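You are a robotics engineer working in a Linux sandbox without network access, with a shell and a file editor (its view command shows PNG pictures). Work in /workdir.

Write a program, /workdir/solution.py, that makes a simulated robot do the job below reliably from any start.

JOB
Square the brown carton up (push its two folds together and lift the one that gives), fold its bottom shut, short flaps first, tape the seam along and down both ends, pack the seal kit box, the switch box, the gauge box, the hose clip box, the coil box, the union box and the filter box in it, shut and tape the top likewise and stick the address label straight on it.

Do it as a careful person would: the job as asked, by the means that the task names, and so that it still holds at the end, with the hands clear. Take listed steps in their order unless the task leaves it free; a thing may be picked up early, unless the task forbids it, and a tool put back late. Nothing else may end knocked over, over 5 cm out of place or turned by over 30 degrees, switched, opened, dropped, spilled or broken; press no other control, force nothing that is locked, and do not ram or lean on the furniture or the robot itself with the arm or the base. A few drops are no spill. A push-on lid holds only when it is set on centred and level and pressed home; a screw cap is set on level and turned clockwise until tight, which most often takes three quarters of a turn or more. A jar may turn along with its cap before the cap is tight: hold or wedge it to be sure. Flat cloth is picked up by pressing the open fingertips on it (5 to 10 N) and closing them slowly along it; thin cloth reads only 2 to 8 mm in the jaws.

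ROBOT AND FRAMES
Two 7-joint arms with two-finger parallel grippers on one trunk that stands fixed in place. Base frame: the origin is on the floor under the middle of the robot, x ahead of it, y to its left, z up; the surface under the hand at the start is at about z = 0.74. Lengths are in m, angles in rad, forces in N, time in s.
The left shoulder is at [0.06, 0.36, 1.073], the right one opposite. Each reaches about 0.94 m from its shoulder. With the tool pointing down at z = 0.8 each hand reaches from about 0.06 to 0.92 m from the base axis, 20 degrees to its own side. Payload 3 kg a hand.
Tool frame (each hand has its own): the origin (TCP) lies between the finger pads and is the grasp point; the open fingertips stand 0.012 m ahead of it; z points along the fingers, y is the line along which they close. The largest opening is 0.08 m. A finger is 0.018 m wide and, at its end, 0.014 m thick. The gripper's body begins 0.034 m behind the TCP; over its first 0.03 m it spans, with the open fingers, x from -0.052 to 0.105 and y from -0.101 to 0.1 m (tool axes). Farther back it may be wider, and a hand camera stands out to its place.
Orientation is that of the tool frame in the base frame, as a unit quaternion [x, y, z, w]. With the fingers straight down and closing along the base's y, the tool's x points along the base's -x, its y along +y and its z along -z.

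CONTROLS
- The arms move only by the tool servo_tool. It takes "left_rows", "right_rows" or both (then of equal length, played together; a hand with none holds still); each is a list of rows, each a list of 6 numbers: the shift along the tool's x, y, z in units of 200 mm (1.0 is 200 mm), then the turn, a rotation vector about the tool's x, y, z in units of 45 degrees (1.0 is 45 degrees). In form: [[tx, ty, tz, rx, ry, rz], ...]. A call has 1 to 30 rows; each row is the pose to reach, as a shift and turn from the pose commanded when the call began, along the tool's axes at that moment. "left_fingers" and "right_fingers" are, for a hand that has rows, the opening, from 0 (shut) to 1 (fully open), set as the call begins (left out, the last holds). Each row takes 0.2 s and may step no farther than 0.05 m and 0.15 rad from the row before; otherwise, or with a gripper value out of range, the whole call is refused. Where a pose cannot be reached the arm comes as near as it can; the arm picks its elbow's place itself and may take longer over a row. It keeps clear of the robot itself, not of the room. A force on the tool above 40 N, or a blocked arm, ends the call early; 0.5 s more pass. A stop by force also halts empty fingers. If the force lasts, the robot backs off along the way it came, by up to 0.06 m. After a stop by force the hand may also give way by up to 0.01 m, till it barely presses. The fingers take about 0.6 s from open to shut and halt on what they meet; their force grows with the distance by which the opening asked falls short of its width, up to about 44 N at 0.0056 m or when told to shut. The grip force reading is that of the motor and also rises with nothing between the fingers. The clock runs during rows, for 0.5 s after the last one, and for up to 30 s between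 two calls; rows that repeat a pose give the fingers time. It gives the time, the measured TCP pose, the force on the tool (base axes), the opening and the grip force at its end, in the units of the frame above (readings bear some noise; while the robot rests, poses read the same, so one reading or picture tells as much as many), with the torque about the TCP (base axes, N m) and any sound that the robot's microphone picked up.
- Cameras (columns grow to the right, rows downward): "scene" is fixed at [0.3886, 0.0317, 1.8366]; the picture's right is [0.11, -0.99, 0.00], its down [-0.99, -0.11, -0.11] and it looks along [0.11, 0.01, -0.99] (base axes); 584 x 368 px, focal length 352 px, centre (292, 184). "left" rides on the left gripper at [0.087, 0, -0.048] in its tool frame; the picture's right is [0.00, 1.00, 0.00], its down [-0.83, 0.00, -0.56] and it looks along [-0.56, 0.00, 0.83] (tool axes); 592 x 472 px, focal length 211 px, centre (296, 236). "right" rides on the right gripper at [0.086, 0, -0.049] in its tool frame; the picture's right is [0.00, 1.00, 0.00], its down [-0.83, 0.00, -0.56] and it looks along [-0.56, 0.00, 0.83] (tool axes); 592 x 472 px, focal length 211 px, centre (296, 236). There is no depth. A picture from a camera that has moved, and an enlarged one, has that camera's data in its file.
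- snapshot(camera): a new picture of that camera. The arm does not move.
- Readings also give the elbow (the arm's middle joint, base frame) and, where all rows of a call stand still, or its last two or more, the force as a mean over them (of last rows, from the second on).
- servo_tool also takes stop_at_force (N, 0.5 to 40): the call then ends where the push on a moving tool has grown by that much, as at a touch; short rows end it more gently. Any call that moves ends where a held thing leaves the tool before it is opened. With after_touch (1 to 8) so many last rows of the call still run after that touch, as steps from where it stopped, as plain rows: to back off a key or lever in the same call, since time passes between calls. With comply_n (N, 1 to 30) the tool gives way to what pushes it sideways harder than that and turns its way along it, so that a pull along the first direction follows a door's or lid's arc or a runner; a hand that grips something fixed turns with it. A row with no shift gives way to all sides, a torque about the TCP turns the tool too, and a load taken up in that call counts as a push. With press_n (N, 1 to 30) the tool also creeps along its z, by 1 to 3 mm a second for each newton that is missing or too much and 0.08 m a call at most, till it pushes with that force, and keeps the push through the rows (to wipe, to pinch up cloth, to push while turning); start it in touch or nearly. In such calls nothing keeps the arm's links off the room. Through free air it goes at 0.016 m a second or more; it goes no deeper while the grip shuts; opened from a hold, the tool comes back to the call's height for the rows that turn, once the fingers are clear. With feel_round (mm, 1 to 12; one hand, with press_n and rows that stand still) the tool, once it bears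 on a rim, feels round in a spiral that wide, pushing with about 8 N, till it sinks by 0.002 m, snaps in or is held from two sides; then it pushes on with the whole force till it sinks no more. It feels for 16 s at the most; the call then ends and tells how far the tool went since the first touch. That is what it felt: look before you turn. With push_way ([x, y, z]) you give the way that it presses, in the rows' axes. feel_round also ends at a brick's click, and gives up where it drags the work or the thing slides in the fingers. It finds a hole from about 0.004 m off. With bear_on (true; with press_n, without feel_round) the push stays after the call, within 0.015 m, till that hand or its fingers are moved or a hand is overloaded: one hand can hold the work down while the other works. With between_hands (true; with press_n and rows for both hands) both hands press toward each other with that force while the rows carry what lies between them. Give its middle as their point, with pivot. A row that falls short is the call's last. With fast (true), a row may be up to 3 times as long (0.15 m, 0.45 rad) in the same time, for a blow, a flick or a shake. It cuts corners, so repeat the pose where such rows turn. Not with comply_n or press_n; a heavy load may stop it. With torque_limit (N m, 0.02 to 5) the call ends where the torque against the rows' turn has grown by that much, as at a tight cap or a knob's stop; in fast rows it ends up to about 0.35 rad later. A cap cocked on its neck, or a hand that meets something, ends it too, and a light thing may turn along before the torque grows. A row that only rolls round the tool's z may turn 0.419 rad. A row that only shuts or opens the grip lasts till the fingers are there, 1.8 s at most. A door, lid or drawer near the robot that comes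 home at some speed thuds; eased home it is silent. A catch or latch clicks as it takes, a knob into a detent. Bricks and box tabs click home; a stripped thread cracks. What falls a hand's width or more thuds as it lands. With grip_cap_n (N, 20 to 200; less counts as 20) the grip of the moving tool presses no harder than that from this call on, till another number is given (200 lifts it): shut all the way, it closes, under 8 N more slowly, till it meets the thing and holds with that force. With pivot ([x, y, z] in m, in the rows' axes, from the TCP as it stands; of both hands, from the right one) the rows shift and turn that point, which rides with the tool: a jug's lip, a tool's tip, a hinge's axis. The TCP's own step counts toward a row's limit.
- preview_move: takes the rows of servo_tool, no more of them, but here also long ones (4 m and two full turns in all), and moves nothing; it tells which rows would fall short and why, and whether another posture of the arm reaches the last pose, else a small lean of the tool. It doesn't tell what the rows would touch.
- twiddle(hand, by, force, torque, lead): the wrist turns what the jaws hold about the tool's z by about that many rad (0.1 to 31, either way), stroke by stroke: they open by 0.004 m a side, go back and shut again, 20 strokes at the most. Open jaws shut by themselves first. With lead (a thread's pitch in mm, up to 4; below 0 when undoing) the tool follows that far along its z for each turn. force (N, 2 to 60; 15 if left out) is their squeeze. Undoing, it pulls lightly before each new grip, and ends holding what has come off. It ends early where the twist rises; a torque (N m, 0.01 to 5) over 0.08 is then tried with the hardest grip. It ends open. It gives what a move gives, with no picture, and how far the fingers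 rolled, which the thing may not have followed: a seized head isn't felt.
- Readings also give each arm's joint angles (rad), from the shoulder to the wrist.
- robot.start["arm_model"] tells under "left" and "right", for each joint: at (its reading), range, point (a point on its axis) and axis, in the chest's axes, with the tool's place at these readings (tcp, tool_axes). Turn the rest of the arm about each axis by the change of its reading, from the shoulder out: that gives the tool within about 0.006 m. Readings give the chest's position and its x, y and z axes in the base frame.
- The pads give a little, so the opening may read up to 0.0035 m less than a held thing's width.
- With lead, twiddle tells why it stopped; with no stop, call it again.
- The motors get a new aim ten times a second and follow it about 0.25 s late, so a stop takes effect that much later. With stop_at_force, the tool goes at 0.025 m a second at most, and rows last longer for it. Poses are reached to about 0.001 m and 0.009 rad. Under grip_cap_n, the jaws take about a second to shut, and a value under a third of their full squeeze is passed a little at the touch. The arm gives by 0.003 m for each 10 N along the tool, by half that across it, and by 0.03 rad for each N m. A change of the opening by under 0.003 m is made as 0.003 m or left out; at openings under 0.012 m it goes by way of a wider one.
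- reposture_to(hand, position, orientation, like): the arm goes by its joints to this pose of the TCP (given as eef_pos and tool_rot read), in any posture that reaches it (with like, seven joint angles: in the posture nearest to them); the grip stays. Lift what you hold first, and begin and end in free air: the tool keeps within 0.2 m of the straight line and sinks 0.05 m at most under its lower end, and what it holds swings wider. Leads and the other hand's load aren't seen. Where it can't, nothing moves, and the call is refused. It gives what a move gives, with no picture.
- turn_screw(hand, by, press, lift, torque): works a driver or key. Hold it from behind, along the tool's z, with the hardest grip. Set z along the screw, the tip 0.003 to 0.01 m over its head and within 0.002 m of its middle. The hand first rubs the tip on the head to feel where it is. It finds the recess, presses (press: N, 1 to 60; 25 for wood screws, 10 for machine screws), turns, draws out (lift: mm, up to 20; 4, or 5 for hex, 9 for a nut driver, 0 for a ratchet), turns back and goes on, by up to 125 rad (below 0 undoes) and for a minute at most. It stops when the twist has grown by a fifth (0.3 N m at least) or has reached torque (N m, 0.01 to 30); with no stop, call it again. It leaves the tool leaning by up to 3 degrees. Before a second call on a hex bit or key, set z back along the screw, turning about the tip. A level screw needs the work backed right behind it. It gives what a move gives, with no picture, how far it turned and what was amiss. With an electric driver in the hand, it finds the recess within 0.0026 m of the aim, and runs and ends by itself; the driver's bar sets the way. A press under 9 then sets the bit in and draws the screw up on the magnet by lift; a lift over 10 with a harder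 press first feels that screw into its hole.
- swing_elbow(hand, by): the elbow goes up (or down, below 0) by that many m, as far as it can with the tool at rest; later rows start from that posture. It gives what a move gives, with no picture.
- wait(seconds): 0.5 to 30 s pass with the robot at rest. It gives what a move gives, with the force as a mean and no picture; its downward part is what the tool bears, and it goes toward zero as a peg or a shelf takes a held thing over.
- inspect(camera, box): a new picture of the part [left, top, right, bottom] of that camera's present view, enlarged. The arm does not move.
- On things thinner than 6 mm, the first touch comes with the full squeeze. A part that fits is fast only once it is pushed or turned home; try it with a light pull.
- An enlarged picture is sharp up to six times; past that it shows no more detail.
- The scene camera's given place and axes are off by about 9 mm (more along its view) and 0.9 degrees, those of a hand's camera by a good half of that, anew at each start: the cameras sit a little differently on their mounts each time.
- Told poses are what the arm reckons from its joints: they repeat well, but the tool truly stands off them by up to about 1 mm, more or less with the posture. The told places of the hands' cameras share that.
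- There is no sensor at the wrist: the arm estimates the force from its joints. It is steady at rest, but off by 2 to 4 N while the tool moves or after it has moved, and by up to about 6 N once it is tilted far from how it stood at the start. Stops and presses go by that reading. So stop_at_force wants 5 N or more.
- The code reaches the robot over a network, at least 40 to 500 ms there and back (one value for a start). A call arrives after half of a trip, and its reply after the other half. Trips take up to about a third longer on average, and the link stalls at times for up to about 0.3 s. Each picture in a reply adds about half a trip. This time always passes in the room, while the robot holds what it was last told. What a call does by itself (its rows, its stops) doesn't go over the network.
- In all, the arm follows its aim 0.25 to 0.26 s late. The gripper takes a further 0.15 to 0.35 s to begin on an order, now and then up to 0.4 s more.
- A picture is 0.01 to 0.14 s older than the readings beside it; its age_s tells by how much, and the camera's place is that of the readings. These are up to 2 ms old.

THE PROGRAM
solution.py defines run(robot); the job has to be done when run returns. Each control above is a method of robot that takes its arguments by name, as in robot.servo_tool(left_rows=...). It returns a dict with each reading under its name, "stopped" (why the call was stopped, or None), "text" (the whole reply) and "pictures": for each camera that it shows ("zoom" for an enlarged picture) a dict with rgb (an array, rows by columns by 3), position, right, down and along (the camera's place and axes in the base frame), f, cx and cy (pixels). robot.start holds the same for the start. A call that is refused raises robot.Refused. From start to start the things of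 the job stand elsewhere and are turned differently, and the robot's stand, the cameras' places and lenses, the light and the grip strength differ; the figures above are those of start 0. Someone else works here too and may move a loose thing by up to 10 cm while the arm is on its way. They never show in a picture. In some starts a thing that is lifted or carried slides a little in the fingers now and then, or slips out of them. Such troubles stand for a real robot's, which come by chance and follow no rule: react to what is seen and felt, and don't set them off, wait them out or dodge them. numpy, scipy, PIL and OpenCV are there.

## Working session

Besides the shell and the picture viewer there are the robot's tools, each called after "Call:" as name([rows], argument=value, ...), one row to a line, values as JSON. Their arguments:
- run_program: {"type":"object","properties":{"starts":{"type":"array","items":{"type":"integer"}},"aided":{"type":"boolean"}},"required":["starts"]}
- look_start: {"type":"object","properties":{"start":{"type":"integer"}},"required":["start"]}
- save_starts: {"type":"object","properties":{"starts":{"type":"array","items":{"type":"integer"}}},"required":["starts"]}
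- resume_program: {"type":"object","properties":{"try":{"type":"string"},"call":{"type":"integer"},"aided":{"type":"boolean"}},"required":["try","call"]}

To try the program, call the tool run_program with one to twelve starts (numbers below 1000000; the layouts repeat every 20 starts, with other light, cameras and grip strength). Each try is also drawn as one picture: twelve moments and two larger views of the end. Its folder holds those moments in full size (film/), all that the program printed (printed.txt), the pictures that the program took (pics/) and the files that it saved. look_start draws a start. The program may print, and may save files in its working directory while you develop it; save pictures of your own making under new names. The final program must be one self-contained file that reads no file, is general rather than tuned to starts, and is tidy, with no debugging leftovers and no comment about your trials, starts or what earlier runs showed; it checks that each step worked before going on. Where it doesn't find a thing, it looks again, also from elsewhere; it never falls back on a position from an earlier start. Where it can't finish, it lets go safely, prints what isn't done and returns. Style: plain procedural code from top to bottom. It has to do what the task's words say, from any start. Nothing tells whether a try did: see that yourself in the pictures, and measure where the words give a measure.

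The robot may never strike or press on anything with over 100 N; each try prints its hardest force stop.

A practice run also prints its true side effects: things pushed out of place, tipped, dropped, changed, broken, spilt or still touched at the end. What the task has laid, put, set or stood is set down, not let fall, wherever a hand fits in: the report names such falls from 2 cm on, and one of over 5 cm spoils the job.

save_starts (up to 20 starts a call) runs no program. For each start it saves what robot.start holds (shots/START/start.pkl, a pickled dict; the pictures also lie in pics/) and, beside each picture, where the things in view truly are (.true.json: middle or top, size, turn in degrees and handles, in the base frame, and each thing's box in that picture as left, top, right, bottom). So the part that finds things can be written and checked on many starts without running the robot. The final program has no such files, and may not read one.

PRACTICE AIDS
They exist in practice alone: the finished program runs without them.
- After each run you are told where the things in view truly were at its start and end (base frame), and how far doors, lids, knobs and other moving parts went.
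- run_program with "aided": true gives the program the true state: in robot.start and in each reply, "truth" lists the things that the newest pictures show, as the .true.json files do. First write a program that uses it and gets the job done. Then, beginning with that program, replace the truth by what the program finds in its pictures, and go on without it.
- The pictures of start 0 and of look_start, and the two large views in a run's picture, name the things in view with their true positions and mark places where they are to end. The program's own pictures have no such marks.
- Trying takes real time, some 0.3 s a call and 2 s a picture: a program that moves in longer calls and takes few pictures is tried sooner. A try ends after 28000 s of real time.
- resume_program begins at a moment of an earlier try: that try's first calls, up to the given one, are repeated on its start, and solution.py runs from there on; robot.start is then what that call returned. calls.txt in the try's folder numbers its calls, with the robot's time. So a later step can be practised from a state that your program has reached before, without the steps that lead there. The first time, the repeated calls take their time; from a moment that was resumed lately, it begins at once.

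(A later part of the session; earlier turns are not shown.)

```bash
cd /workdir && cat src/a_base.py src/b_const.py
```

```text
"""Square a carton, tape its bottom, pack seven boxes, tape its top and label it.

Poses are 4 x 4 matrices in the base frame, lengths are in metres and angles in degrees.
The carton's frame lies on the floor under its middle, with x along the seam and z up.
"""
from contextlib import suppress
from itertools import chain, islice

import cv2
import numpy as np
from scipy.optimize import least_squares
from scipy.spatial.transform import Rotation

HANDS = {"left": 1, "right": -1}
X, Y, Z = np.eye(3)
TABLE = 0.74
state = {}


class Failed(Exception):
    """A move or a step could not be done."""


# ---------------------------------------------------------------- geometry

def sin(degrees):
    return np.sin(np.radians(degrees))


def cos(degrees):
    return np.cos(np.radians(degrees))


def unit(vector):
    return np.asarray(vector, float) / np.linalg.norm(vector)


def wrap(degrees, period=360.0):
    return (degrees + period / 2) % period - period / 2


def shift(x, y, z):
    pose = np.eye(4)
    pose[:3, 3] = x, y, z
    return pose


def turn(axis, degrees):
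    cross = np.array([[0, -axis[2], axis[1]], [axis[2], 0, -axis[0]], [-axis[1], axis[0], 0]])
    pose = np.eye(4)
    pose[:3, :3] += sin(degrees) * cross + (1 - cos(degrees)) * cross @ cross
    return pose


def ground(x, y, yaw):
    return shift(x, y, 0) @ turn(Z, yaw)


def yaw_of(pose):
    return np.degrees(np.arctan2(pose[1, 0], pose[0, 0]))


def carry(pose, points):
    return np.asarray(points, float) @ pose[:3, :3].T + pose[:3, 3]


def raised(pose, height):
    return shift(0, 0, height) @ pose


def tool(position, along, camera):
    """A hand pose with the fingers pointing along one direction and the camera toward another."""
    z = unit(along)
    y = unit(np.cross(z, camera))
    pose = shift(*position)
    pose[:3, :3] = np.column_stack([np.cross(y, z), y, z])
    return pose


def down(x, y, z, yaw=0.0):
    """A hand pose with the fingers straight down; at yaw 0 the camera is on the robot's side."""
    return shift(x, y, z) @ turn(Z, yaw) @ tool([0, 0, 0], -Z, -X)


def twist(start, end):
    """The rotation vector from one pose to another, in the axes of the first."""
    return Rotation.from_matrix(start[:3, :3].T @ end[:3, :3]).as_rotvec()


def apart(start, end):
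    return np.linalg.norm(end[:3, 3] - start[:3, 3]), np.linalg.norm(twist(start, end))


def blend(start, end, part):
    pose = shift(*(start[:3, 3] + part * (end[:3, 3] - start[:3, 3])))
    pose[:3, :3] = start[:3, :3] @ Rotation.from_rotvec(part * twist(start, end)).as_matrix()
    return pose


def steps(first, last, count):
    return np.linspace(first, last, count + 1)[1:]


# ---------------------------------------------------------------- arms

def call(control, **arguments):
    try:
        reply = getattr(state["robot"], control)(**arguments)
    except state["robot"].Refused as refusal:
        raise Failed(f"the robot refused a move ({refusal})") from refusal
    state["reply"] = {**state["reply"], **reply}
    return reply


def pose_of(hand):
    pose = shift(*state["reply"][hand + "_eef_pos"])
    pose[:3, :3] = Rotation.from_quat(state["reply"][hand + "_tool_rot"]).as_matrix()
    return pose


def opening(hand):
    return state["reply"][hand + "_gripper_width"]


def force_on(hand):
    return np.array(state["reply"][hand + "_ft_force"], float)


def holds(hand):
    """Whether the fingers are shut on something."""
    return state["grips"][hand] == 0 and opening(hand) > 0.008


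def move(paths, step=0.045, grip=None, touch=None):
    """Lead hands through lists of poses together, by at most `step` a row (one value or one a pose).

    With `touch` the move ends where the push has grown by that many newtons, and tells if it did.
    """
    count = max(len(path) for path in paths.values())
    paths = {hand: [state["aim"][hand]] + list(path) + [path[-1]] * (count - len(path))
             for hand, path in paths.items()}
    rows = []
    for index, limit in enumerate(np.broadcast_to(step, count)):
        gaps = np.array([apart(path[index], path[index + 1]) for path in paths.values()])
        pieces = int(np.ceil(max(1, gaps[:, 0].max() / limit, gaps[:, 1].max() / min(0.14, 14 * limit))))
        rows += [{hand: blend(path[index], path[index + 1], part) for hand, path in paths.items()}
                 for part in steps(0, 1, pieces)]
    while rows:
        aim = state["aim"]
        size = next((index for index, row in enumerate(rows[:30])
                     if any(apart(aim[hand], row[hand])[1] > 2.8 for hand in row)), 30)
        batch, rows = rows[:size], rows[size:]
        arguments = {} if touch is None else {"stop_at_force": touch}
        for hand in paths:
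            back = np.linalg.inv(aim[hand])
            arguments[hand + "_rows"] = [[*map(float, (back @ row[hand])[:3, 3] / 0.2),
                                          *map(float, twist(aim[hand], row[hand]) / (np.pi / 4))] for row in batch]
            if grip is not None:
                arguments[hand + "_fingers"] = state["grips"][hand] = float(np.clip(grip / 0.08, 0, 1))
        stopped = call("servo_tool", **arguments)["stopped"]
        misses = np.array([apart(pose_of(hand), batch[-1][hand]) for hand in paths])
        astray = misses[:, 0].max() > 0.018 or misses[:, 1].max() > 0.09
        aim.update({hand: pose_of(hand) for hand in (HANDS if stopped else paths)} if stopped or astray else batch[-1])
        if stopped and touch is not None:
            return True
        if stopped or astray:
            raise Failed(stopped or "a hand fell short of its pose")
    return False


def go(hand, *poses, **options):
    return move({hand: poses or [state["aim"][hand]]}, **options)


def set_grip(hand, width):
    go(hand, *[state["aim"][hand]] * 4, grip=width)


def arm_chain(hand, joints):
    """The hand's pose at these joint angles (rad), and how it changes with each of them."""
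    model, chest = state["arms"][hand], state["chest"]
    pose, points, axes = chest, [], []
    for point, axis, change in zip(model["point"], model["axis"], joints - model["at"]):
        points.append(carry(pose, point))
        axes.append(pose[:3, :3] @ axis)
        swing = turn(axis, np.degrees(change))
        swing[:3, 3] = point - swing[:3, :3] @ point
        pose = pose @ swing
    pose = pose @ tool(model["tcp"], model["tool_axes"][2], model["tool_axes"][0])
    axes = np.array(axes)
    return pose, np.vstack([np.cross(axes, pose[:3, 3] - points).T, 0.3 * axes.T])


def solve_arm(hand, goal, joints, rounds, pull):
    """Joint angles near the given ones that reach a pose, and how much room they leave (below 0: none)."""
    low, high = state["arms"][hand]["range"].T
    for remaining in range(rounds, -1, -1):
        pose, slopes = arm_chain(hand, joints)
        error = np.r_[goal[:3, 3] - pose[:3, 3], 0.3 * pose[:3, :3] @ twist(pose, goal)]
        if not remaining:
            break
        inverse = slopes.T @ np.linalg.inv(slopes @ slopes.T + 1e-4 * np.eye(6))
        change = inverse @ error
        if remaining > 3:
            strain = 3 * ((2 * joints - low - high) / (high - low)) ** 5 + joints * np.eye(7)[2]
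            change -= pull * (np.eye(7) - inverse @ slopes) @ strain
        joints = np.clip(joints + change / max(1, np.abs(change).max() / 0.3), low, high)
    room = min(np.minimum(joints - low, high - joints).min(), 5 * np.linalg.svd(slopes)[1][-1], 0.45)
    return joints, room if np.linalg.norm(error) < 0.003 else -np.linalg.norm(error)


def plan_posture(hand, path, wrist_over=False):
    """The posture at the first pose of a path that leaves the joints most room all along it."""
    seeds = [[0.3, 0.3, 0, 2, forearm, 1.2, roll] for forearm in (0, 1.5, -1.5) for roll in (-2.5, -0.8, 1.0)]
    if wrist_over:
        seeds += [[1.2, 1.2, -1.15, 1.9, 2.5, 0.6, -3], [0, 0.7, 0.1, 1.9, -2.2, 0.5, 0.9], [1, 1.2, -1, 2, 0, -0.2, -0.5]]
    best, tried = (-9.0, -9.0, None), []
    for seed in seeds:
        first, room = solve_arm(hand, path[0], np.array(seed, float), 30, 0.02 if wrist_over else 0.15)
        if room < 0 or any(np.abs(first - other).max() < 0.3 for other in tried):
            continue
        tried.append(first)
        joints = first
        for start, end in zip(path, path[1:]):
            distance, angle = apart(start, end)
            for part in steps(0, 1, 1 + int(max(distance / 0.1, angle / 0.4))):
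                joints, here = solve_arm(hand, blend(start, end, part), joints, 5, 0.1)
                room = min(room, here)
        merit = room - 0.04 * abs(first[2]) - 0.02 * abs(first[4]) - 0.01 * abs(first[6] + 0.8)
        if merit > best[0]:
            best = merit, room, first
    return best[1:]


def travel(hand, *path, wrist_over=False):
    """Swing the arm through free air to the first pose of a path, in a posture that suits the rest."""
    joints = plan_posture(hand, path, wrist_over)[1]
    if joints is None:
        raise Failed(f"the {hand} arm cannot reach its place")
    quaternion = Rotation.from_matrix(path[0][:3, :3]).as_quat()
    stopped = call("reposture_to", hand=hand, position=path[0][:3, 3].tolist(),
                   orientation=quaternion.tolist(), like=joints.tolist())["stopped"]
    state["aim"][hand] = pose_of(hand)
    if stopped:
        raise Failed(stopped)


def rest_pose(hand):
    """Where a hand waits: high beside the work, with the carton in its camera's view."""
    x, y = state["spot"]
    return shift(x - 0.09, y + 0.27 * HANDS[hand], TABLE + 0.42) @ turn(X, -15 * HANDS[hand]) @ down(0, 0, 0)


def visit(hand, pose):
    distance, angle = apart(pose_of(hand), pose)
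    if distance > 0.012 or angle > 0.06:
        travel(hand, pose)


def park(*hands):
    for hand in hands or HANDS:
        visit(hand, rest_pose(hand))


def begin(robot):
    start = robot.start
    chest = tool(start["chest position"], start["chest axes"][2], start["chest axes"][0])
    arms = {hand: {key: np.array(value, float) for key, value in model.items()}
            for hand, model in start["arm_model"].items()}
    for model in arms.values():
        model["axis"] /= np.linalg.norm(model["axis"], axis=1, keepdims=True)
    state.clear()
    state.update(robot=robot, reply=start, chest=chest, arms=arms, spot=(0.5, -0.1), greys={}, boxes={},
                 grips=dict.fromkeys(HANDS, 1.0), mounts=dict.fromkeys(HANDS, np.eye(4)))
    state["aim"] = {hand: pose_of(hand) for hand in HANDS}


# ---------------------------------------------------------------- the things

CARD, FLAP, SLOT = 0.0035, 0.086, 0.003
HALF_LONG, HALF_SHORT = 0.12, 0.0853
FLAT_RACK = 2.1                                         # angle between the walls of the flat carton
BOTTOM_RIM, TOP_RIM = TABLE + 0.1865, TABLE + 0.1025    # height of the long flaps' creases, for either end up
CAMERA_OFFSET = 0.0265                                  # a hand fits in the carton this far off its middle
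GUN_GRIP, ROLLER, ROLL = 0.055, (0.2327, -0.0364), (0.13, 0.0265)    # from the middle of the gun's handle
ROLLER_RADIUS, ROLL_RADIUS = 0.0115, 0.0543
FEEDER_TOP = TABLE + 0.075
TAPING_X, TAPING_YAW, PACKING_YAW, LABEL_YAW = 0.545, 28, -20, -15

# "stow": the lane, the box's distance from the seam, the hand's lean, the height of what the box
# rests on, and the opening to which the fingers spread to push the box to the carton's end.
BOXES = {
    "seal kit box": {"colour": "orange", "size": (0.090, 0.052, 0.024), "stow": (1, 0.032, 25, 0.0035, 0)},
    "switch box": {"colour": "purple", "size": (0.072, 0.042, 0.028), "stow": (1, 0.036, 25, 0.031, 0.08)},
    "gauge box": {"colour": "white", "size": (0.055, 0.055, 0.036), "stow": (-1, 0.047, 25, 0.0035, 0.066)},
    "hose clip box": {"colour": "red", "size": (0.060, 0.048, 0.030), "stow": (-1, 0.037, 0, 0.0035, 0)},
    "coil box": {"colour": "blue", "size": (0.052, 0.046, 0.040), "stow": (1, 0.034, 0, 0.0035, 0)},
    "union box": {"colour": "green", "size": (0.058, 0.040, 0.026), "stow": (1, 0.034, 0, 0.0435, 0)},
    "filter box": {"colour": "yellow", "size": (0.042, 0.042, 0.038), "stow": (-1, 0.034, 0, 0.0335, 0)},
}



# ---------------------------------------------------------------- room for the hands

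def block(pose, *half_size):
    return np.linalg.inv(pose), np.array(half_size)


def box_block(name, box):
    half = np.array(BOXES[name]["size"]) / 2
    return block(raised(box, TABLE + half[2]), *half)


def carton_block(carton, height):
    return block(raised(carton, TABLE + height / 2), 0.13, 0.095, height / 2)


def fixed_blocks():
    """The table, the label feeder, and the leaflet that leans back at the table's far side."""
    leaflet = shift(state["leaflet"], 0.1, TABLE) @ turn(Y, 37) @ shift(0.05, 0, 0.165)
    return [block(shift(0.6, 0, TABLE - 0.5), 1, 1, 0.5), block(leaflet, 0.05, 0.5, 0.165),
            block(state["feeder"] @ shift(0.014, 0, TABLE), 0.073, 0.062, FEEDER_TOP - TABLE + 0.012)]


def clearance(points, blocks):
    return min((np.abs(carry(back, points)) - half).max(axis=1).min() for back, half in blocks)


def grid_points(half_x, half_y, heights, count=5):
    spread = np.linspace(-1, 1, count)
    return np.array([[half_x * x, half_y * y, z] for x in spread for y in spread for z in heights])


def hand_points(gap):
    """Points on the fingers, the gripper's body and the camera, in the hand's frame."""
    fingers = [[x, side * (gap / 2 + thick), z] for x in (-0.009, 0, 0.009) for side in (1, -1)
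               for thick, z in ((0, 0.012), (0.014, 0.012), (0.024, -0.015))]
    return np.vstack([fingers, grid_points(0.032, 0.1, (-0.034, -0.09)),
                      grid_points(0.0785, 0.03, (-0.034, -0.09)) + CAMERA_OFFSET * X])


def skim(path, points, blocks, margin=0.02):
    """Raise the poses of a path just enough that the hand and its load pass over what is in the way."""
    heights = [next((height for height in np.arange(0, 0.35, 0.01)
                     if clearance(carry(raised(pose, height), points), blocks) > margin), 0.35) for pose in path]
    return [raised(pose, max(height - 0.03 * max(0, abs(index - other) - 1) for other, height in enumerate(heights)))
            for index, pose in enumerate(path)]
```

```bash
cd /workdir && cat src/c_steps.py
```

```text
# ---------------------------------------------------------------- the carton's walls

def both(pose_for, *values):
    """Paths for the two hands from a function of the hand's side and each of the values."""
    return {hand: [pose_for(side, value) for value in values] for hand, side in HANDS.items()}


def travel_both(paths):
    for hand, path in paths.items():
        travel(hand, *path)


def square_up(flat, first, goal):
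    """Squeeze the two folds together, lift the right one, and bend the walls past square so that they stay."""
    def frame(angle):
        return blend(flat, goal, np.clip((angle - first - 13) / max(3, 68 - first), 0, 1))

    def lifting(angle, squeeze, lean=0):
        fold = shift(0, -HALF_LONG - 0.17 * cos(angle) - CARD * sin(angle) + squeeze,
                     TABLE + 0.0036 + 0.17 * sin(angle))
        return frame(angle) @ fold @ turn(X, -lean) @ down(0, -0.0125, 0.0055)

    def backing(angle, squeeze):
        climb = max(angle, 48)
        across = 0.066 * (cos(48) - cos(climb)) + CARD * (sin(climb) - sin(48))
        up = 0.066 * (sin(climb) - sin(48)) + CARD * (cos(climb) - cos(48)) + np.interp(angle, [10, 20], [0, 0.001])
        return frame(angle) @ down(0, HALF_LONG + 0.009 - squeeze + across, TABLE + 0.0126 + up, -90)

    def bending(angle, lean, depth):
        edge = shift(0, -0.0305 - 0.17 * cos(angle), TABLE + 0.007 + 0.17 * sin(angle) - depth)
        return goal @ edge @ turn(X, -lean) @ down(0, -0.095, -0.034)

    def fingers(side, angle, squeeze=None):
        squeeze = np.interp(angle, [10, 20, 40], [0.0108, 0.0034, 0.0013]) if squeeze is None else squeeze
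        return backing(angle, squeeze) if side > 0 else lifting(angle, squeeze)

    def beside(*heights):
        return both(lambda side, height: raised(fingers(side, first, -0.006), height), *heights)

    opened = both(fingers, *[angle for angle in (*steps(2, 20, 12), *steps(20, 86, 16)) if angle > first])
    travel_both({hand: beside(0.16, 0)[hand] + opened[hand][-1:] for hand in HANDS})
    move(beside(0.08), grip=0)
    confirm_carton(*HANDS)
    move(beside(0.012, 0), step=[0.03, 0.002])
    move(both(fingers, first), step=0.003)
    move(opened)
    go("right", lifting(86, 0.0013, 20), bending(86, 28, 0.013), step=[0.006, 0.003])
    left = state["aim"]["left"]
    go("left", shift(0, 0.04, 0.06) @ left, shift(0, 0.17, 0.2) @ left)
    go("right", *[bending(angle, np.interp(angle, [100, 125], [28, 35]), np.interp(angle, [100, 140], [0.013, 0.005]))
                  for angle in steps(86, 133, 16)])
    call("wait", seconds=20)
    go("right", *[bending(angle, 35, 0.003) for angle in steps(133, 88.5, 24)])
    right = state["aim"]["right"]
    go("right", raised(right, 0.02), shift(0, -0.08, 0.12) @ right, step=[0.005, 0.045])
    park()


def clamp(middle, roll, half_gap):
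    """Both hands' poses, nearly level, with their fingertips on either side of a point."""
    return {hand: middle @ turn(Y, roll) @ shift(0, side * half_gap, 0)
            @ tool([0, 0, 0], [0, -side * cos(10), -sin(10)], Z) @ shift(-0.006, 0, -0.012)
            for hand, side in HANDS.items()}


def clamp_paths(*stations):
    return {hand: [clamp(*station)[hand] for station in stations] for hand in HANDS}


def quarter_turn(start, end, rolls, half_width, lift, spread):
    """Clamp the carton between the hands, lift it, roll it by a right angle and set it down."""
    first, last = rolls
    tight, near, loose = half_width - 0.005, half_width + 0.008, half_width + 0.035
    top = blend(raised(start, lift), raised(end, lift), 0)
    top[2, 3] = max(start[2, 3], end[2, 3]) + lift
    over = raised(end, top[2, 3] - end[2, 3])
    move(clamp_paths((start, first, loose), (start, first, near), (start, first, tight)),
         step=[0.045, 0.012, 0.002], grip=spread)
    move(clamp_paths((raised(start, 0.02), first, tight), (top, first, tight)), step=[0.008, 0.02])
    move(clamp_paths(*[(blend(top, over, part), first + part * (last - first), tight) for part in steps(0, 1, 16)]))
    move(clamp_paths((raised(end, 0.012), last, tight), (end, last, tight), (end, last, near), (end, last, loose)),
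         step=[0.02, 0.002, 0.004, 0.015])


def tip_over(start, end, rolls, half_width, lift, spread=0.06):
    """One quarter turn, from the hands' waiting places and back."""
    wide = half_width + 0.08
    course = clamp_paths((raised(start, 0.17), rolls[0], wide), (start, rolls[0], half_width),
                         (raised(end, lift), np.mean(rolls), half_width), (end, rolls[1], half_width))
    travel_both(course)
    confirm_carton(*HANDS)
    quarter_turn(start, end, rolls, half_width, lift, spread)
    move(clamp_paths((raised(end, 0.17), rolls[1], wide)))
    park()


def stand_up(sleeve, goal):
    """Turn the lying sleeve so that the flaps which point at the robot point up."""
    height = TABLE + 0.138
    above_middle = height - TABLE - HALF_SHORT - CARD
    tip_over(sleeve @ shift(-0.008, -0.003, height), goal @ shift(above_middle, 0, TABLE + 0.144),
             (-45, 45), HALF_LONG + CARD, 0.075)


def shift_carton(carton, goal, rim):
    """Carry a carton that has no flap to hold it by a short way, without turning it over."""
    height, roll = (shift(0, 0, TABLE + 0.136), 25) if rim == BOTTOM_RIM else (shift(0, 0, TABLE + 0.0875), 5)
    tip_over(carton @ height, goal @ height, (roll, roll), HALF_SHORT + CARD, 0.02)


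def turn_on_end(carton, goal):
    tip_over(carton @ shift(-0.03, 0, TABLE + 0.136), goal @ shift(0, 0, TABLE + 0.1535),
             (-45, 45), HALF_SHORT + CARD, 0.06)


def turn_upright(on_end, goal):
    tip_over(on_end @ shift(-0.035, 0, TABLE + 0.1685), goal @ shift(0.045, 0, TABLE + 0.0875),
             (-85, 5), HALF_SHORT + CARD, 0.045)


def swivel(carton, goal, rim):
    """Pinch an upright long flap with the left hand and slide the carton round to a new place."""
    options = []
    for side in (1, -1):
        for yaw in (0, 180):
            pinch = down(0, side * (HALF_SHORT + CARD / 2), rim + FLAP - 0.014, yaw)
            path = [raised(carton @ pinch, 0.1)] + [blend(carton, goal, part) @ pinch for part in (0, 0.5, 1)]
            options.append((plan_posture("left", path)[0], len(options), pinch, path))
    pinch, path = max(options)[2:]
    travel("left", *path)
    confirm_carton("right")
    go("left", path[0], path[1], step=0.02, grip=0.045)
    set_grip("left", 0)
    distance, angle = apart(carton, goal)
    go("left", *[blend(carton, goal, part) @ pinch for part in steps(0, 1, 2 + int(angle / 0.09 + distance / 0.015))])
    set_grip("left", 0.045)
    go("left", raised(goal @ pinch, 0.12))
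    park()


# ---------------------------------------------------------------- flaps

def flap_push(frame, hinge, side, angle, reach, gap=0.0, along=0.0):
    """Shut fingers, leaning outward, on the outside of a flap whose hinge runs along the frame's x."""
    half_width, height = hinge
    hand = tool([0, 0, 0], [0, -side, -1], -X)
    normal = np.array([0, side * cos(angle), sin(angle)])
    clear = CARD + gap + 0.012 * abs(normal @ hand[:3, 2]) + 0.0115 * abs(normal @ hand[:3, 1])
    point = [along, side * (half_width - reach * sin(angle)), height + reach * cos(angle)] + clear * normal
    return frame @ shift(*point) @ hand


def fold_pair(frame, hinge, along, furthest, seconds):
    """Fold two opposite flaps together, hold them till the creases take, and let them rise again."""
    def push(side, angle, gap=0.0):
        return flap_push(frame, hinge, side, angle, np.interp(angle, [45, 90, 135], [0.061, 0.05, 0.04]), gap, along)

    hover = both(lambda side, height: raised(push(side, 0, 0.07), height), 0.11)
    course = both(push, 0, furthest)
    travel_both({hand: hover[hand] + course[hand] for hand in HANDS})
    confirm_carton(*HANDS)
    move(both(lambda side, gap: push(side, 0, gap), 0.03, 0.008), step=[0.045, 0.015], grip=0)
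    move(both(push, *steps(-4, furthest, 26)))
    call("wait", seconds=seconds)
    move(both(push, *steps(furthest, 30, 10)))
    move(hover)
    park()


def fold_short_flaps(carton, rim, seconds):
    across = carton @ turn(Z, 90 if yaw_of(carton) < 0 else -90)
    fold_pair(across, (HALF_LONG, rim - CARD), 0.028, 110, seconds)


def fold_long_flaps(carton, rim):
    fold_pair(carton, (HALF_SHORT, rim), 0.0, 92, 10)


def crease_short_flaps(carton):
    """Bend both short flaps far into the empty carton with the gripper's body, so that they rest level."""
    def at(height):
        return carton @ down(0, -CAMERA_OFFSET, BOTTOM_RIM + height - 0.034, -90)

    travel("left", at(0.2), at(-0.047))
    confirm_carton(*HANDS)
    go("left", at(0.12), at(0.05), at(-0.0465), step=[0.045, 0.012, 0.005], grip=0)
    call("wait", seconds=15)
    go("left", at(0.015), at(0.2), step=[0.004, 0.03])
    park()


def fold_top_long_flaps(carton):
    """The left hand keeps the short flaps down till the right one has brought a long flap over them."""
    def holding(height, back=0.0):
        hand = tool([0, -0.006, TOP_RIM + 0.0137 + height], [0, -sin(27), -cos(27)], -Y)
        return carton @ hand @ shift(0, 0, -back)

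    def leading(angle, gap=0.0):
        lean = np.interp(angle, [50, 85], [80, 45])
        hand = tool([0, 0, 0], [0, sin(lean), -cos(lean)], Z)
        normal = np.array([0, -cos(angle), sin(angle)])
        reach = np.interp(angle, [0, 20, 40, 50, 70], [0.07, 0.065, 0.052, 0.046, 0.05])
        clear = CARD + gap + 0.012 * abs(normal @ hand[:3, 2]) + 0.008 * abs(normal @ hand[:3, 0])
        return carton @ shift(*([0.05, reach * sin(angle) - HALF_SHORT, TOP_RIM + reach * cos(angle)] + clear * normal)) @ hand

    def following(angle, gap=0.0):
        return flap_push(carton, (HALF_SHORT, TOP_RIM), 1, angle, np.interp(angle, [45, 90], [0.065, 0.05]), gap, -0.03)

    travel("left", holding(0.15), holding(0))
    confirm_carton(*HANDS)
    go("left", holding(0.045), holding(-0.004), step=[0.02, 0.005], grip=0.08)
    travel("right", raised(leading(0, 0.08), 0.12), leading(0), leading(90))
    go("right", leading(0, 0.05), leading(0, 0.008), step=[0.045, 0.015], grip=0.08)
    go("right", *[leading(angle) for angle in steps(-4, 50, 16)])
    go("left", holding(0.01), holding(0.03, 0.02), holding(0.16, 0.03), step=[0.005, 0.01, 0.04])
    go("right", *[leading(angle) for angle in steps(50, 90, 10)], leading(90, -0.004))
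    travel("left", raised(following(0, 0.07), 0.13), following(0), following(90))
    go("left", following(0, 0.03), following(0, 0.008), step=[0.045, 0.015], grip=0)
    go("left", *[following(angle) for angle in steps(-4, 92, 24)])
    call("wait", seconds=10)
    angles = steps(90, 30, 10)
    move({"left": [following(angle) for angle in angles] + [raised(following(0, 0.05), 0.12)],
          "right": [leading(angle) for angle in angles] + [raised(leading(0, 0.05), 0.14)]})
    park()


# ---------------------------------------------------------------- tape

def gun_grasp(gun):
    return gun @ down(GUN_GRIP, 0, TABLE + 0.027)


def gun_points():
    """Points on the hand and the tape gun in it, in the hand's frame."""
    rounds = [(ROLLER, 0.014), (ROLL, ROLL_RADIUS), ((-0.055, 0), 0.014), ((0.195, 0), 0.03)]
    gun = [[GUN_GRIP - u - radius * cos(angle), v + radius * sin(angle), z]
           for (u, v), radius in rounds for angle in range(0, 360, 30) for z in (-0.031, 0.027)]
    return np.vstack([carry(turn(Y, state["gun tilt"]), gun), hand_points(0.022)])


def swing_gun(end):
    """Carry the gun to a pose, as low over the table and the things on it as is safe."""
    path = [blend(state["aim"]["right"], end, part) for part in steps(0, 1, 18)]
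    carton = carton_block(state["carton"], (TOP_RIM if state["lie"] == "upright" else BOTTOM_RIM) + CARD - TABLE)
    go("right", *skim(path, gun_points(), fixed_blocks() + [carton]), end, step=0.035)


def take_gun():
    """Take the tape gun by its handle, looking at it from above and once more from close by."""
    travel("right", raised(gun_grasp(state["gun"]), 0.25), gun_grasp(state["gun"]))
    see_gun()
    go("right", raised(gun_grasp(state["gun"]), 0.1), grip=0.05)
    confirm_gun()
    grasp = gun_grasp(state["gun"])
    go("right", raised(grasp, 0.035), step=0.03)
    if go("right", grasp, step=0.006, touch=12):
        raise Failed("the fingers came down on something at the tape gun")
    set_grip("right", 0)
    if not 0.016 < opening("right") < 0.026:
        raise Failed("the fingers did not close on the tape gun's handle")
    state.setdefault("gun home", state["gun"])
    state.update({"gun tilt": 0, "gun level": handle_tilt()})
    go("right", raised(grasp, 0.025), step=0.01)


def lay_gun_down():
    """Put the tape gun back where it was first taken."""
    grasp = gun_grasp(state["gun home"])
    swing_gun(raised(grasp, 0.025))
    go("right", raised(grasp, 0.015), step=0.02)
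    go("right", raised(grasp, -0.003), step=0.004, touch=8)
    set_grip("right", 0.05)
    state["gun"] = state.pop("gun home")
    go("right", raised(grasp, 0.25))


def steadying(carton, top, height):
    """The left hand's open fingertips on the left edge of the shut carton."""
    return carton @ tool([0.02, 0.074, top + 0.0135 + height], [0, -sin(22), -cos(22)], Y)


def run_tape(carton, rim):
    """Roll tape up the far end, along the seam and down the near end, and tip the blade through it."""
    top, end = rim + CARD, HALF_LONG + CARD + ROLLER_RADIUS

    def gun(x, height, lean):
        """The hand's pose with the roller at x and a height over the top, and the handle leaning up from level."""
        roller = tool([x, 0, top + height], Y, [-cos(lean), 0, sin(lean)])
        return carton @ roller @ shift(ROLLER[0] - GUN_GRIP, -ROLLER[1], 0) @ turn(Y, -state["gun tilt"])

    def roll(*stations):
        go("right", *[gun(*station[:3]) for station in stations], step=[station[3] for station in stations])

    def feel_top():
        """The roller's height when it just touches the top, which depends on where the handle is held."""
        for _ in range(2):
            if not go("right", gun(0.114, ROLLER_RADIUS - 0.01, 92), step=0.002, touch=6):
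                raise Failed("the roller does not meet the carton")
            height = pose_of("right")[2, 3] - gun(0.114, 0, 92)[2, 3]
            if height < ROLLER_RADIUS + 0.005:
                break
        return height

    def holding(height):
        return carton @ down(-0.08, 0, top + 0.012 + height)

    def aside(pose, x, y):
        return carton @ shift(x, y, 0) @ np.linalg.inv(carton) @ pose

    travel("left", holding(0.16), holding(0))
    confirm_carton(*HANDS)
    go("left", holding(0.06), holding(-0.008), step=[0.03, 0.005], grip=0.08)
    take_gun()
    swing_gun(gun(end + 0.025, 0.04, 92))
    for height in (-0.055, -0.055):
        see_gun_tilt()
        roll((end + 0.012, height, 92, 0.02))
    roll((end - 0.013, -0.055, 92, 0.004), (end - 0.013, -0.008, 92, 0.006))
    roll((end - 0.004, 0.022, 92, 0.004), (0.114, 0.022, 92, 0.004), (0.114, 0.018, 92, 0.002))
    level = feel_top()
    go("left", holding(-0.008), step=0.003)
    roll((0.114, level - 0.003, 92, 0.002), (0.025, level - 0.0035, 98, 0.008))
    go("left", holding(0.03), carton @ down(-0.08, 0.14, top + 0.11), step=[0.01, 0.04])
    go("left", aside(steadying(carton, top, 0.1), -0.05, 0.09), steadying(carton, top, 0.02),
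       steadying(carton, top, -0.011), step=[0.045, 0.03, 0.003], grip=0.06)
    see_gun_tilt()
    wall = -HALF_LONG - CARD - level
    roll((-0.04, level - 0.003, 70, 0.008), (-0.116, level - 0.005, 45, 0.006))
    roll((wall - 0.012, level + 0.002, 30, 0.005), (wall - 0.012, -0.014, 12, 0.005), (wall + 0.005, -0.014, 12, 0.003))
    roll((wall + 0.005, -0.04, 12, 0.005), (wall + 0.006, -0.072, 24, 0.005))
    roll((wall + 0.003, -0.072, 52, 0.004), (wall - 0.028, -0.072, 50, 0.005))
    go("right", aside(state["aim"]["right"], 0, -0.14), aside(gun(-0.025 - end, -0.06, 85), 0, -0.14), step=0.03)
    lay_gun_down()
    go("left", steadying(carton, top, 0.03), aside(steadying(carton, top, 0.15), 0, 0.1), step=[0.01, 0.045])
    park()


# ---------------------------------------------------------------- boxes

def box_grasps(name, box):
    """The ways to take a box across its width, offset so that it lands in its lane."""
    size, (_, lane_y, _, _, _) = BOXES[name]["size"], BOXES[name]["stow"]
    yaws = (0, 180) if size[0] - size[1] > 0.003 else (0, 90, 180, 270)
    return [box @ turn(Z, yaw) @ down(CAMERA_OFFSET - lane_y, 0, TABLE + size[2]) for yaw in yaws]


def upright_path(start, end, first_yaw, last_yaw):
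    """Level poses from one point to another, turning about the vertical between two given yaws."""
    count = 1 + int(max(abs(last_yaw - first_yaw) / 8, apart(start, end)[0] / 0.025))
    return [down(*(start[:3, 3] + part * (end[:3, 3] - start[:3, 3])), first_yaw + part * (last_yaw - first_yaw))
            for part in steps(0, 1, count)]


def hand_yaw(pose):
    """The yaw of an upright left hand, unwrapped to the range of its wrist."""
    return wrap(yaw_of(pose @ np.linalg.inv(down(0, 0, 0))) + 70) - 70


def in_carton(pose):
    local = (np.linalg.inv(state["carton"]) @ pose)[:3, 3]
    return state["lie"] == "upright" and (np.abs(local) < (HALF_LONG, HALF_SHORT, TOP_RIM + FLAP + 0.04)).all()


def leave_carton():
    """Lift the left hand out of the open carton, by way of its middle."""
    local = np.linalg.inv(state["carton"]) @ state["aim"]["left"]
    lane = np.sign(local[1, 3])
    middle = state["carton"] @ down(0, lane * CAMERA_OFFSET, TABLE + 0.16, 90 * lane)
    go("left", state["carton"] @ raised(local, max(0, TABLE + 0.085 - local[2, 3])), middle, raised(middle, 0.105),
       step=[0.015, 0.015, 0.03])


def stow_box(name, box, grasp, blocks):
    """Carry the held box into the carton, set it down in its lane and push it to the end if it goes there."""
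    (length, width, height), (lane, _, lean, support, push) = BOXES[name]["size"], BOXES[name]["stow"]

    def at(x, z, tilt=0):
        return state["carton"] @ shift(x, lane * CAMERA_OFFSET, z) @ turn(Y, tilt) @ down(0, 0, 0, 90 * lane)

    x = -0.031 if lean else 0.0
    low = max(TABLE + 0.033 + 0.002 * bool(lean), TABLE + support + height * cos(lean) + width / 2 * sin(lean) + 0.002)
    load = carry(np.linalg.inv(grasp) @ box, grid_points(length / 2, width / 2, [TABLE], 3))
    path = upright_path(grasp, at(0, grasp[2, 3]), hand_yaw(grasp), yaw_of(state["carton"]) + 90 * lane)
    path = skim([grasp] + path, np.vstack([load, hand_points(width)]), blocks)
    go("left", raised(grasp, 0.02), *path, step=[0.012] + [0.04] * len(path))
    confirm_carton("right")
    go("left", at(0, TABLE + 0.16), at(x, low + 0.05, lean), at(x, low + 0.015, lean), at(x, low, lean),
       step=[0.03, 0.012, 0.02, 0.004])
    set_grip("left", width + 0.012)
    del state["box home"]
    go("left", at(x + 0.02 * sin(lean), low + 0.025, lean), step=0.01)
    if push:
        go("left", at(0.003, TABLE + support + height + 0.025), step=0.02)
        set_grip("left", 0)
        go("left", at(0.003, TABLE + 0.034), at(-0.006, TABLE + 0.034), step=[0.01, 0.004])
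        for gap in steps(0, push, 4):
            go("left", grip=gap)
        go("left", at(0, TABLE + 0.06), step=0.01)
    leave_carton()


# ---------------------------------------------------------------- label

def label_pinch(back=0.0, height=0.0):
    tip = tool([-0.034 - back, 0, FEEDER_TOP + 0.018 + height], [cos(40), 0, -sin(40)], -Y)
    return state["label"] @ tip @ shift(0, 0, -0.012)


def label_over(carton, x, height):
    """The hand that holds the label steeply over the right flap, the label's crease at x and this height."""
    crease = tool([x - 0.015, -0.044, TOP_RIM + CARD + height], [cos(60), 0, -sin(60)], -Y)
    return carton @ crease @ shift(0, 0, -0.034)


def take_label(carton):
    """Pinch the end that overhangs the feeder and lift the label off."""
    travel("right", label_pinch(0.03, 0.08), label_pinch(0.03), label_pinch(), label_pinch(0, 0.1),
           label_over(carton, 0.05, 0.1), label_over(carton, -0.04, 0), wrist_over=True)
    confirm_label()
    go("right", label_pinch(0.03), label_pinch(0, -0.008), label_pinch(), step=[0.03, 0.008, 0.004], grip=0.05)
    set_grip("right", 0)
    go("right", label_pinch(0, 0.03), label_pinch(0, 0.11), step=[0.006, 0.025])


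def lay_label(carton):
    """Touch the label's far end down, unroll it toward the hand and draw the fingers off the glue."""
    top = TOP_RIM + CARD
    travel("right", state["feeder"] @ down(-0.08, 0, TABLE + 0.28))
    see_label()
    travel("left", steadying(carton, top, 0.14), steadying(carton, top, 0))
    confirm_carton("left")
    go("left", steadying(carton, top, 0.02), steadying(carton, top, -0.008), step=[0.04, 0.003], grip=0.06)
    take_label(carton)
    go("right", label_over(carton, 0.045, 0.1), step=0.025)
    go("right", *[label_over(carton, 0.076 - 0.076 * cos(angle), 0.076 * sin(angle) + 0.002)
                  for angle in steps(70, 0, 18)], step=0.02)
    set_grip("right", 0.03)
    go("right", label_over(carton, -0.015, -0.004), label_over(carton, -0.04, 0.03), label_over(carton, -0.04, 0.15),
       step=[0.004, 0.006, 0.03])
    go("left", steadying(carton, top, 0.03), shift(0, 0.08, 0) @ steadying(carton, top, 0.15), step=[0.01, 0.045])
    park()


def press_label(label):
    """Dab the label down from end to end."""
    def at(x, height):
        return label @ down(x, 0, TOP_RIM + CARD + 0.012 + height)

    travel("right", at(0.046, 0.15), at(0.046, 0), at(-0.046, 0))
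    go("right", at(0.046, 0.015), grip=0.035)
    for x in (0.046, 0.028, 0, -0.028, -0.046):
        go("right", at(x, 0.012), at(x, -0.004), at(x, -0.004), at(x, 0.012), step=[0.02, 0.004, 0.004, 0.008])
    go("right", at(-0.046, 0.15))
    park()
```

```bash
cd /workdir && cat src/e_job.py
```

```text
# ---------------------------------------------------------------- the work place

def spot(yaw):
    return ground(*state["spot"], yaw)


def taping_spot():
    """Far enough out that the gun's handle stays clear of the arm's base."""
    return ground(TAPING_X, state["spot"][1], TAPING_YAW)


def choose_spot():
    """The work place: well on the table, clear of the tape gun, and where both arms reach well."""
    state["spot"] = (float(np.clip(state["edge"] + 0.135, 0.48, 0.54)),
                     float(np.clip(state["gun"][1, 3] + 0.33, -0.18, -0.1)))


# ---------------------------------------------------------------- boxes

def grasp_width(name, box, grasp):
    return float(np.abs(box[:3, :2].T @ grasp[:3, 1]) @ BOXES[name]["size"][:2])


def finger_gap(width):
    return min(0.08, width + 0.018)


def best_grasp(name, box, grasps, blocks):
    """Of the grasps that the left arm reaches, the one with most room round the hand; None if none has any."""
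    rated = []
    for index, grasp in enumerate(grasps):
        gap = finger_gap(grasp_width(name, box, grasp))
        room = clearance(np.vstack([carry(raised(grasp, height), hand_points(gap)) for height in (0, 0.05)]), blocks)
        if room > 0.002:
            slack = plan_posture("left", [raised(grasp, 0.2), grasp])[0]
            if slack > 0.05:
                rated.append((min(room, 0.012) + 0.02 * min(slack, 0.3) - 0.001 * grasp[0, 0] - 0.03 * grasp[2, 2], -index))
    return grasps[-max(rated)[1]] if rated else None


def other_boxes(name):
    return [box_block(other, box) for other, box in state["boxes"].items() if other != name]


def any_grasps(name, box):
    size = BOXES[name]["size"]
    return [box @ turn(Z, yaw) @ shift(0, 0, TABLE + size[2] - 0.004) @ turn(Y, lean) @ down(0, 0, 0)
            for yaw in (0, 180, 90, 270) if yaw % 180 == 0 or size[0] < 0.065 for lean in (0, 15, 28)]


def pick_box(name, grasps_for, blocks):
    """Take a box, looking at it once more from close above. Gives its pose and the grasp."""
    box = state["boxes"][name]
    grasp = best_grasp(name, box, grasps_for(name, box), blocks)
    if grasp is None:
        raise Failed(f"no room to grasp the {name}")
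    offset, width = np.linalg.inv(box) @ grasp, grasp_width(name, box, grasp)
    travel("left", raised(grasp, TABLE + 0.265 - grasp[2, 3]), grasp)
    go("left", raised(grasp, 0.075), grip=finger_gap(width))
    box = confirm_box(name)
    grasp = box @ offset
    go("left", raised(grasp, 0.03), step=0.02)
    if go("left", grasp, step=0.005, touch=12):
        raise Failed(f"the fingers came down on something at the {name}")
    set_grip("left", 0)
    if not -0.006 < opening("left") - width < 0.003:
        raise Failed(f"the fingers did not close on the {name}")
    state["box home"] = grasp
    return box, grasp


def set_box_down(goal):
    """Carry the held box low over the table, let go of it with the hand at a given pose, and rise."""
    start = state["aim"]["left"]
    height = max(start[2, 3] - goal[2, 3], 0.06)
    go("left", raised(start, goal[2, 3] + height - start[2, 3]), raised(goal, height), raised(goal, 0.012), raised(goal, 0.001),
       step=[0.015, 0.03, 0.02, 0.004])
    set_grip("left", finger_gap(opening("left")))
    del state["box home"]
    go("left", raised(goal, 0.2), step=0.03)


def return_box():
    """Bring the held box back to where it was taken, by way of the middle if it is in the carton."""
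    if in_carton(state["aim"]["left"]):
        leave_carton()
    set_box_down(state["box home"])


def free_place(name):
    """A place on the table to the left of the work, as far as can be from the other boxes."""
    others = np.array([box[:2, 3] for other, box in state["boxes"].items() if other != name] + [[9, 9]])
    places = [(x, y) for x in np.arange(state["edge"] + 0.06, state["leaflet"] - 0.13, 0.015)
              for y in np.arange(state["spot"][1] + 0.27, state["side"] - 0.06, 0.015)]
    return max(places, key=lambda place: min(np.linalg.norm(others - place, axis=1).min(), 0.11)
               - 0.03 * np.hypot(place[0] - 0.5, place[1] - 0.25))


def move_aside(name, blocks):
    box, grasp = pick_box(name, any_grasps, blocks + other_boxes(name))
    x, y = free_place(name)
    way = shift(x - box[0, 3], y - box[1, 3], 0)
    set_box_down(way @ grasp)
    state["boxes"][name] = way @ box


def in_the_way(name):
    """Whether a box lies where the carton is to be worked on, or where it could not be taken later."""
    box, flat = state["boxes"][name], state["carton"]
    low = [TABLE + 0.01]
    sleeve, finger = grid_points(0.137, 0.125, low, 15), grid_points(0.012, 0.012, low) + 0.133 * Y
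    swept = [carry(blend(flat, spot(0), part), np.vstack([sleeve, finger])) for part in steps(0, 1, 10)]
    swept += [carry(spot(yaw), grid_points(0.135, 0.1, low, 15)) for yaw in range(0, 180, 20)]
    swept += [carry(blend(spot(yaw), taping_spot(), part), grid_points(0.135, 0.1, low, 15))
              for yaw in (0, 90) for part in steps(0, 1, 4)]
    if clearance(np.vstack([carry(flat, finger)] + swept), [box_block(name, box)]) < 0.004:
        return True
    later = [box_block(other, state["boxes"][other]) for other in list(BOXES)[list(BOXES).index(name) + 1:]]
    return best_grasp(name, box, box_grasps(name, box), fixed_blocks() + later + [carton_block(spot(PACKING_YAW), 0.19)]) is None


def pack_box(name):
    place_carton(spot(PACKING_YAW), TOP_RIM)
    blocks = fixed_blocks() + [carton_block(state["carton"], 0.19)]
    box = state["boxes"][name]
    if best_grasp(name, box, box_grasps(name, box), blocks + other_boxes(name)) is None:
        move_aside(name, blocks)
    box, grasp = pick_box(name, box_grasps, blocks + other_boxes(name))
    stow_box(name, box, grasp, blocks + other_boxes(name))


def is_packed(name):
    if see_inside(name):
        del state["boxes"][name]
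        return True
    see_box(name)
    return False


def is_aside(name):
    see_box(name)
    return not in_the_way(name)


# ---------------------------------------------------------------- trying and checking

def withdraw(hand):
    """Let go and lift the hand clear of the work."""
    pose = state["aim"][hand]
    if pose[2, 3] < TABLE + 0.33:
        set_grip(hand, min(0.08, opening(hand) + 0.015))
        if hand == "left" and in_carton(pose):
            leave_carton()
            pose = state["aim"][hand]
        back = pose @ shift(0, 0, -0.025)
        go(hand, back, raised(back, max(0, TABLE + 0.33 - back[2, 3])), step=[0.008, 0.025])
    park(hand)


def back_off():
    """Put down what the hands hold, and bring them to their waiting places."""
    if holds("right") and "gun home" in state:
        with suppress(Failed):
            go("right", raised(state["aim"]["right"], 0.03), step=0.01)
            lay_gun_down()
    if holds("left") and "box home" in state:
        with suppress(Failed):
            return_box()
    for hand in ("right", "left"):
        with suppress(Failed):
            withdraw(hand)


def carry_out(task, step, done):
    """Do a step, and again if need be, till the cameras show that it worked."""
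    for _ in range(5):
        try:
            step()
        except Failed as failure:
            print(f"While trying to {task}: {failure}.")
            back_off()
        if done():
            return
    raise Failed(f"could not {task}")


def stands_at(goal):
    carton = state["carton"]
    return apart(carton, goal)[0] < 0.02 and abs(wrap(yaw_of(carton) - yaw_of(goal), 180)) < 7


def face_like(goal):
    """Of the standing carton's two frames, half a turn apart, take the one nearer to the goal."""
    if abs(wrap(yaw_of(goal) - yaw_of(state["carton"]))) > 90:
        state.update(carton=state["carton"] @ turn(Z, 180), flaps=state["flaps"][[1, 0, 3, 2]])
    return state["carton"]


def place_carton(goal, rim):
    """Bring the standing carton to a pose: by a long flap while they stand up, else between the hands."""
    def step():
        (swivel if max(state["flaps"][2:]) < 20 else shift_carton)(face_like(goal), goal, rim)

    if not stands_at(goal):
        carry_out("bring the carton into place", step, lambda: see_carton({state["lie"]: goal}) and stands_at(goal))
    return face_like(goal)


def work_at(task, goal, rim, action, done):
    """Do something to the standing carton at a given pose, and look at the outcome."""
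    carry_out(task, lambda: action(place_carton(goal, rim)), lambda: see_carton({state["lie"]: state["carton"]}) and done())


# ---------------------------------------------------------------- the job

def survey():
    carry_out("find the flat carton", calibrate, lambda: "carton" in state)
    views = [overview(hand) for hand in HANDS]
    see_table(views)
    views = [views[0], *views_round("left", box_field(), (-90,), 0.36)]
    for name in BOXES:
        state["boxes"][name] = find_box(name, views)
        if state["boxes"][name] is None:
            see_box(name)
    see_gun()
    see_label()
    choose_spot()


def clear_space():
    for name in BOXES:
        if in_the_way(name):
            carry_out(f"move the {name} aside", lambda: move_aside(name, fixed_blocks()), lambda: is_aside(name))


def square_carton():
    carry_out("square the carton up", lambda: square_up(state["carton"], min(state["rack"], 78), spot(0)),
              lambda: see_carton({"lying": spot(0)}) and abs(state["rack"] - 90) < 8)


def stand_carton():
    carry_out("stand the carton bottom up", lambda: stand_up(state["carton"], spot(0)),
              lambda: see_carton({"bottom up": spot(90), "lying": spot(0)}) == "bottom up")


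def shut_bottom():
    def fold_long(carton):
        if max(state["flaps"][2:]) < 20:
            crease_short_flaps(carton)
        fold_long_flaps(carton, BOTTOM_RIM)

    work_at("fold the short bottom flaps", spot(90), BOTTOM_RIM,
            lambda carton: fold_short_flaps(carton, BOTTOM_RIM, 3), lambda: min(state["flaps"][:2]) > 30)
    work_at("fold the long bottom flaps", taping_spot(), BOTTOM_RIM, fold_long, lambda: min(state["flaps"][2:]) > 30)


def tape_seam(end, goal, rim):
    work_at(f"tape the {end}", goal, rim, lambda carton: run_tape(carton, rim),
            lambda: min(state["flaps"][2:]) > 75 and see_tape(rim))
    if "gun home" in state:
        carry_out("put the tape gun back", lambda: (take_gun(), lay_gun_down(), park()), lambda: "gun home" not in state)


def tape_bottom():
    tape_seam("bottom", taping_spot(), BOTTOM_RIM)


def turn_over():
    carry_out("tip the carton on its end", lambda: turn_on_end(place_carton(spot(0), BOTTOM_RIM), spot(0)),
              lambda: see_carton({"on end": spot(0), "bottom up": spot(0)}) == "on end")
    carry_out("stand the carton upright", lambda: turn_upright(state["carton"], spot(PACKING_YAW)),
              lambda: see_carton({"upright": spot(PACKING_YAW), "on end": spot(0)}) == "upright")


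def pack_boxes():
    for name in BOXES:
        carry_out(f"pack the {name}", lambda: pack_box(name), lambda: is_packed(name))


def shut_top():
    state["spot"] = state["spot"][0], -0.08
    work_at("fold the short top flaps", spot(-90), TOP_RIM,
            lambda carton: fold_short_flaps(carton, TOP_RIM, 15), lambda: min(state["flaps"][:2]) > 30)
    work_at("fold the long top flaps", taping_spot(), TOP_RIM, fold_top_long_flaps,
            lambda: min(state["flaps"][2:]) > 30)


def tape_top():
    tape_seam("top", taping_spot(), TOP_RIM)


def stick_label():
    work_at("stick the label on", spot(LABEL_YAW), TOP_RIM, lay_label, see_label_on_carton)
    work_at("press the label down", state["carton"], TOP_RIM, lambda _: press_label(state["label"]), see_label_on_carton)


STAGES = [
    ("looking the table over", survey),
    ("making room", clear_space),
    ("squaring the carton up", square_carton),
    ("standing it bottom up", stand_carton),
    ("folding the bottom shut", shut_bottom),
    ("taping the bottom", tape_bottom),
    ("turning the carton over", turn_over),
    ("packing the boxes", pack_boxes),
    ("folding the top shut", shut_top),
    ("taping the top", tape_top),
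    ("sticking the label on", stick_label),
]


def run(robot):
    begin(robot)
    for index, (_, stage) in enumerate(STAGES):
        try:
            stage()
        except Failed as failure:
            print(f"Stopped: {failure}. Not done: {', '.join(name for name, _ in STAGES[index:])}.")
            return
    print("The carton is packed, taped and labelled.")
```

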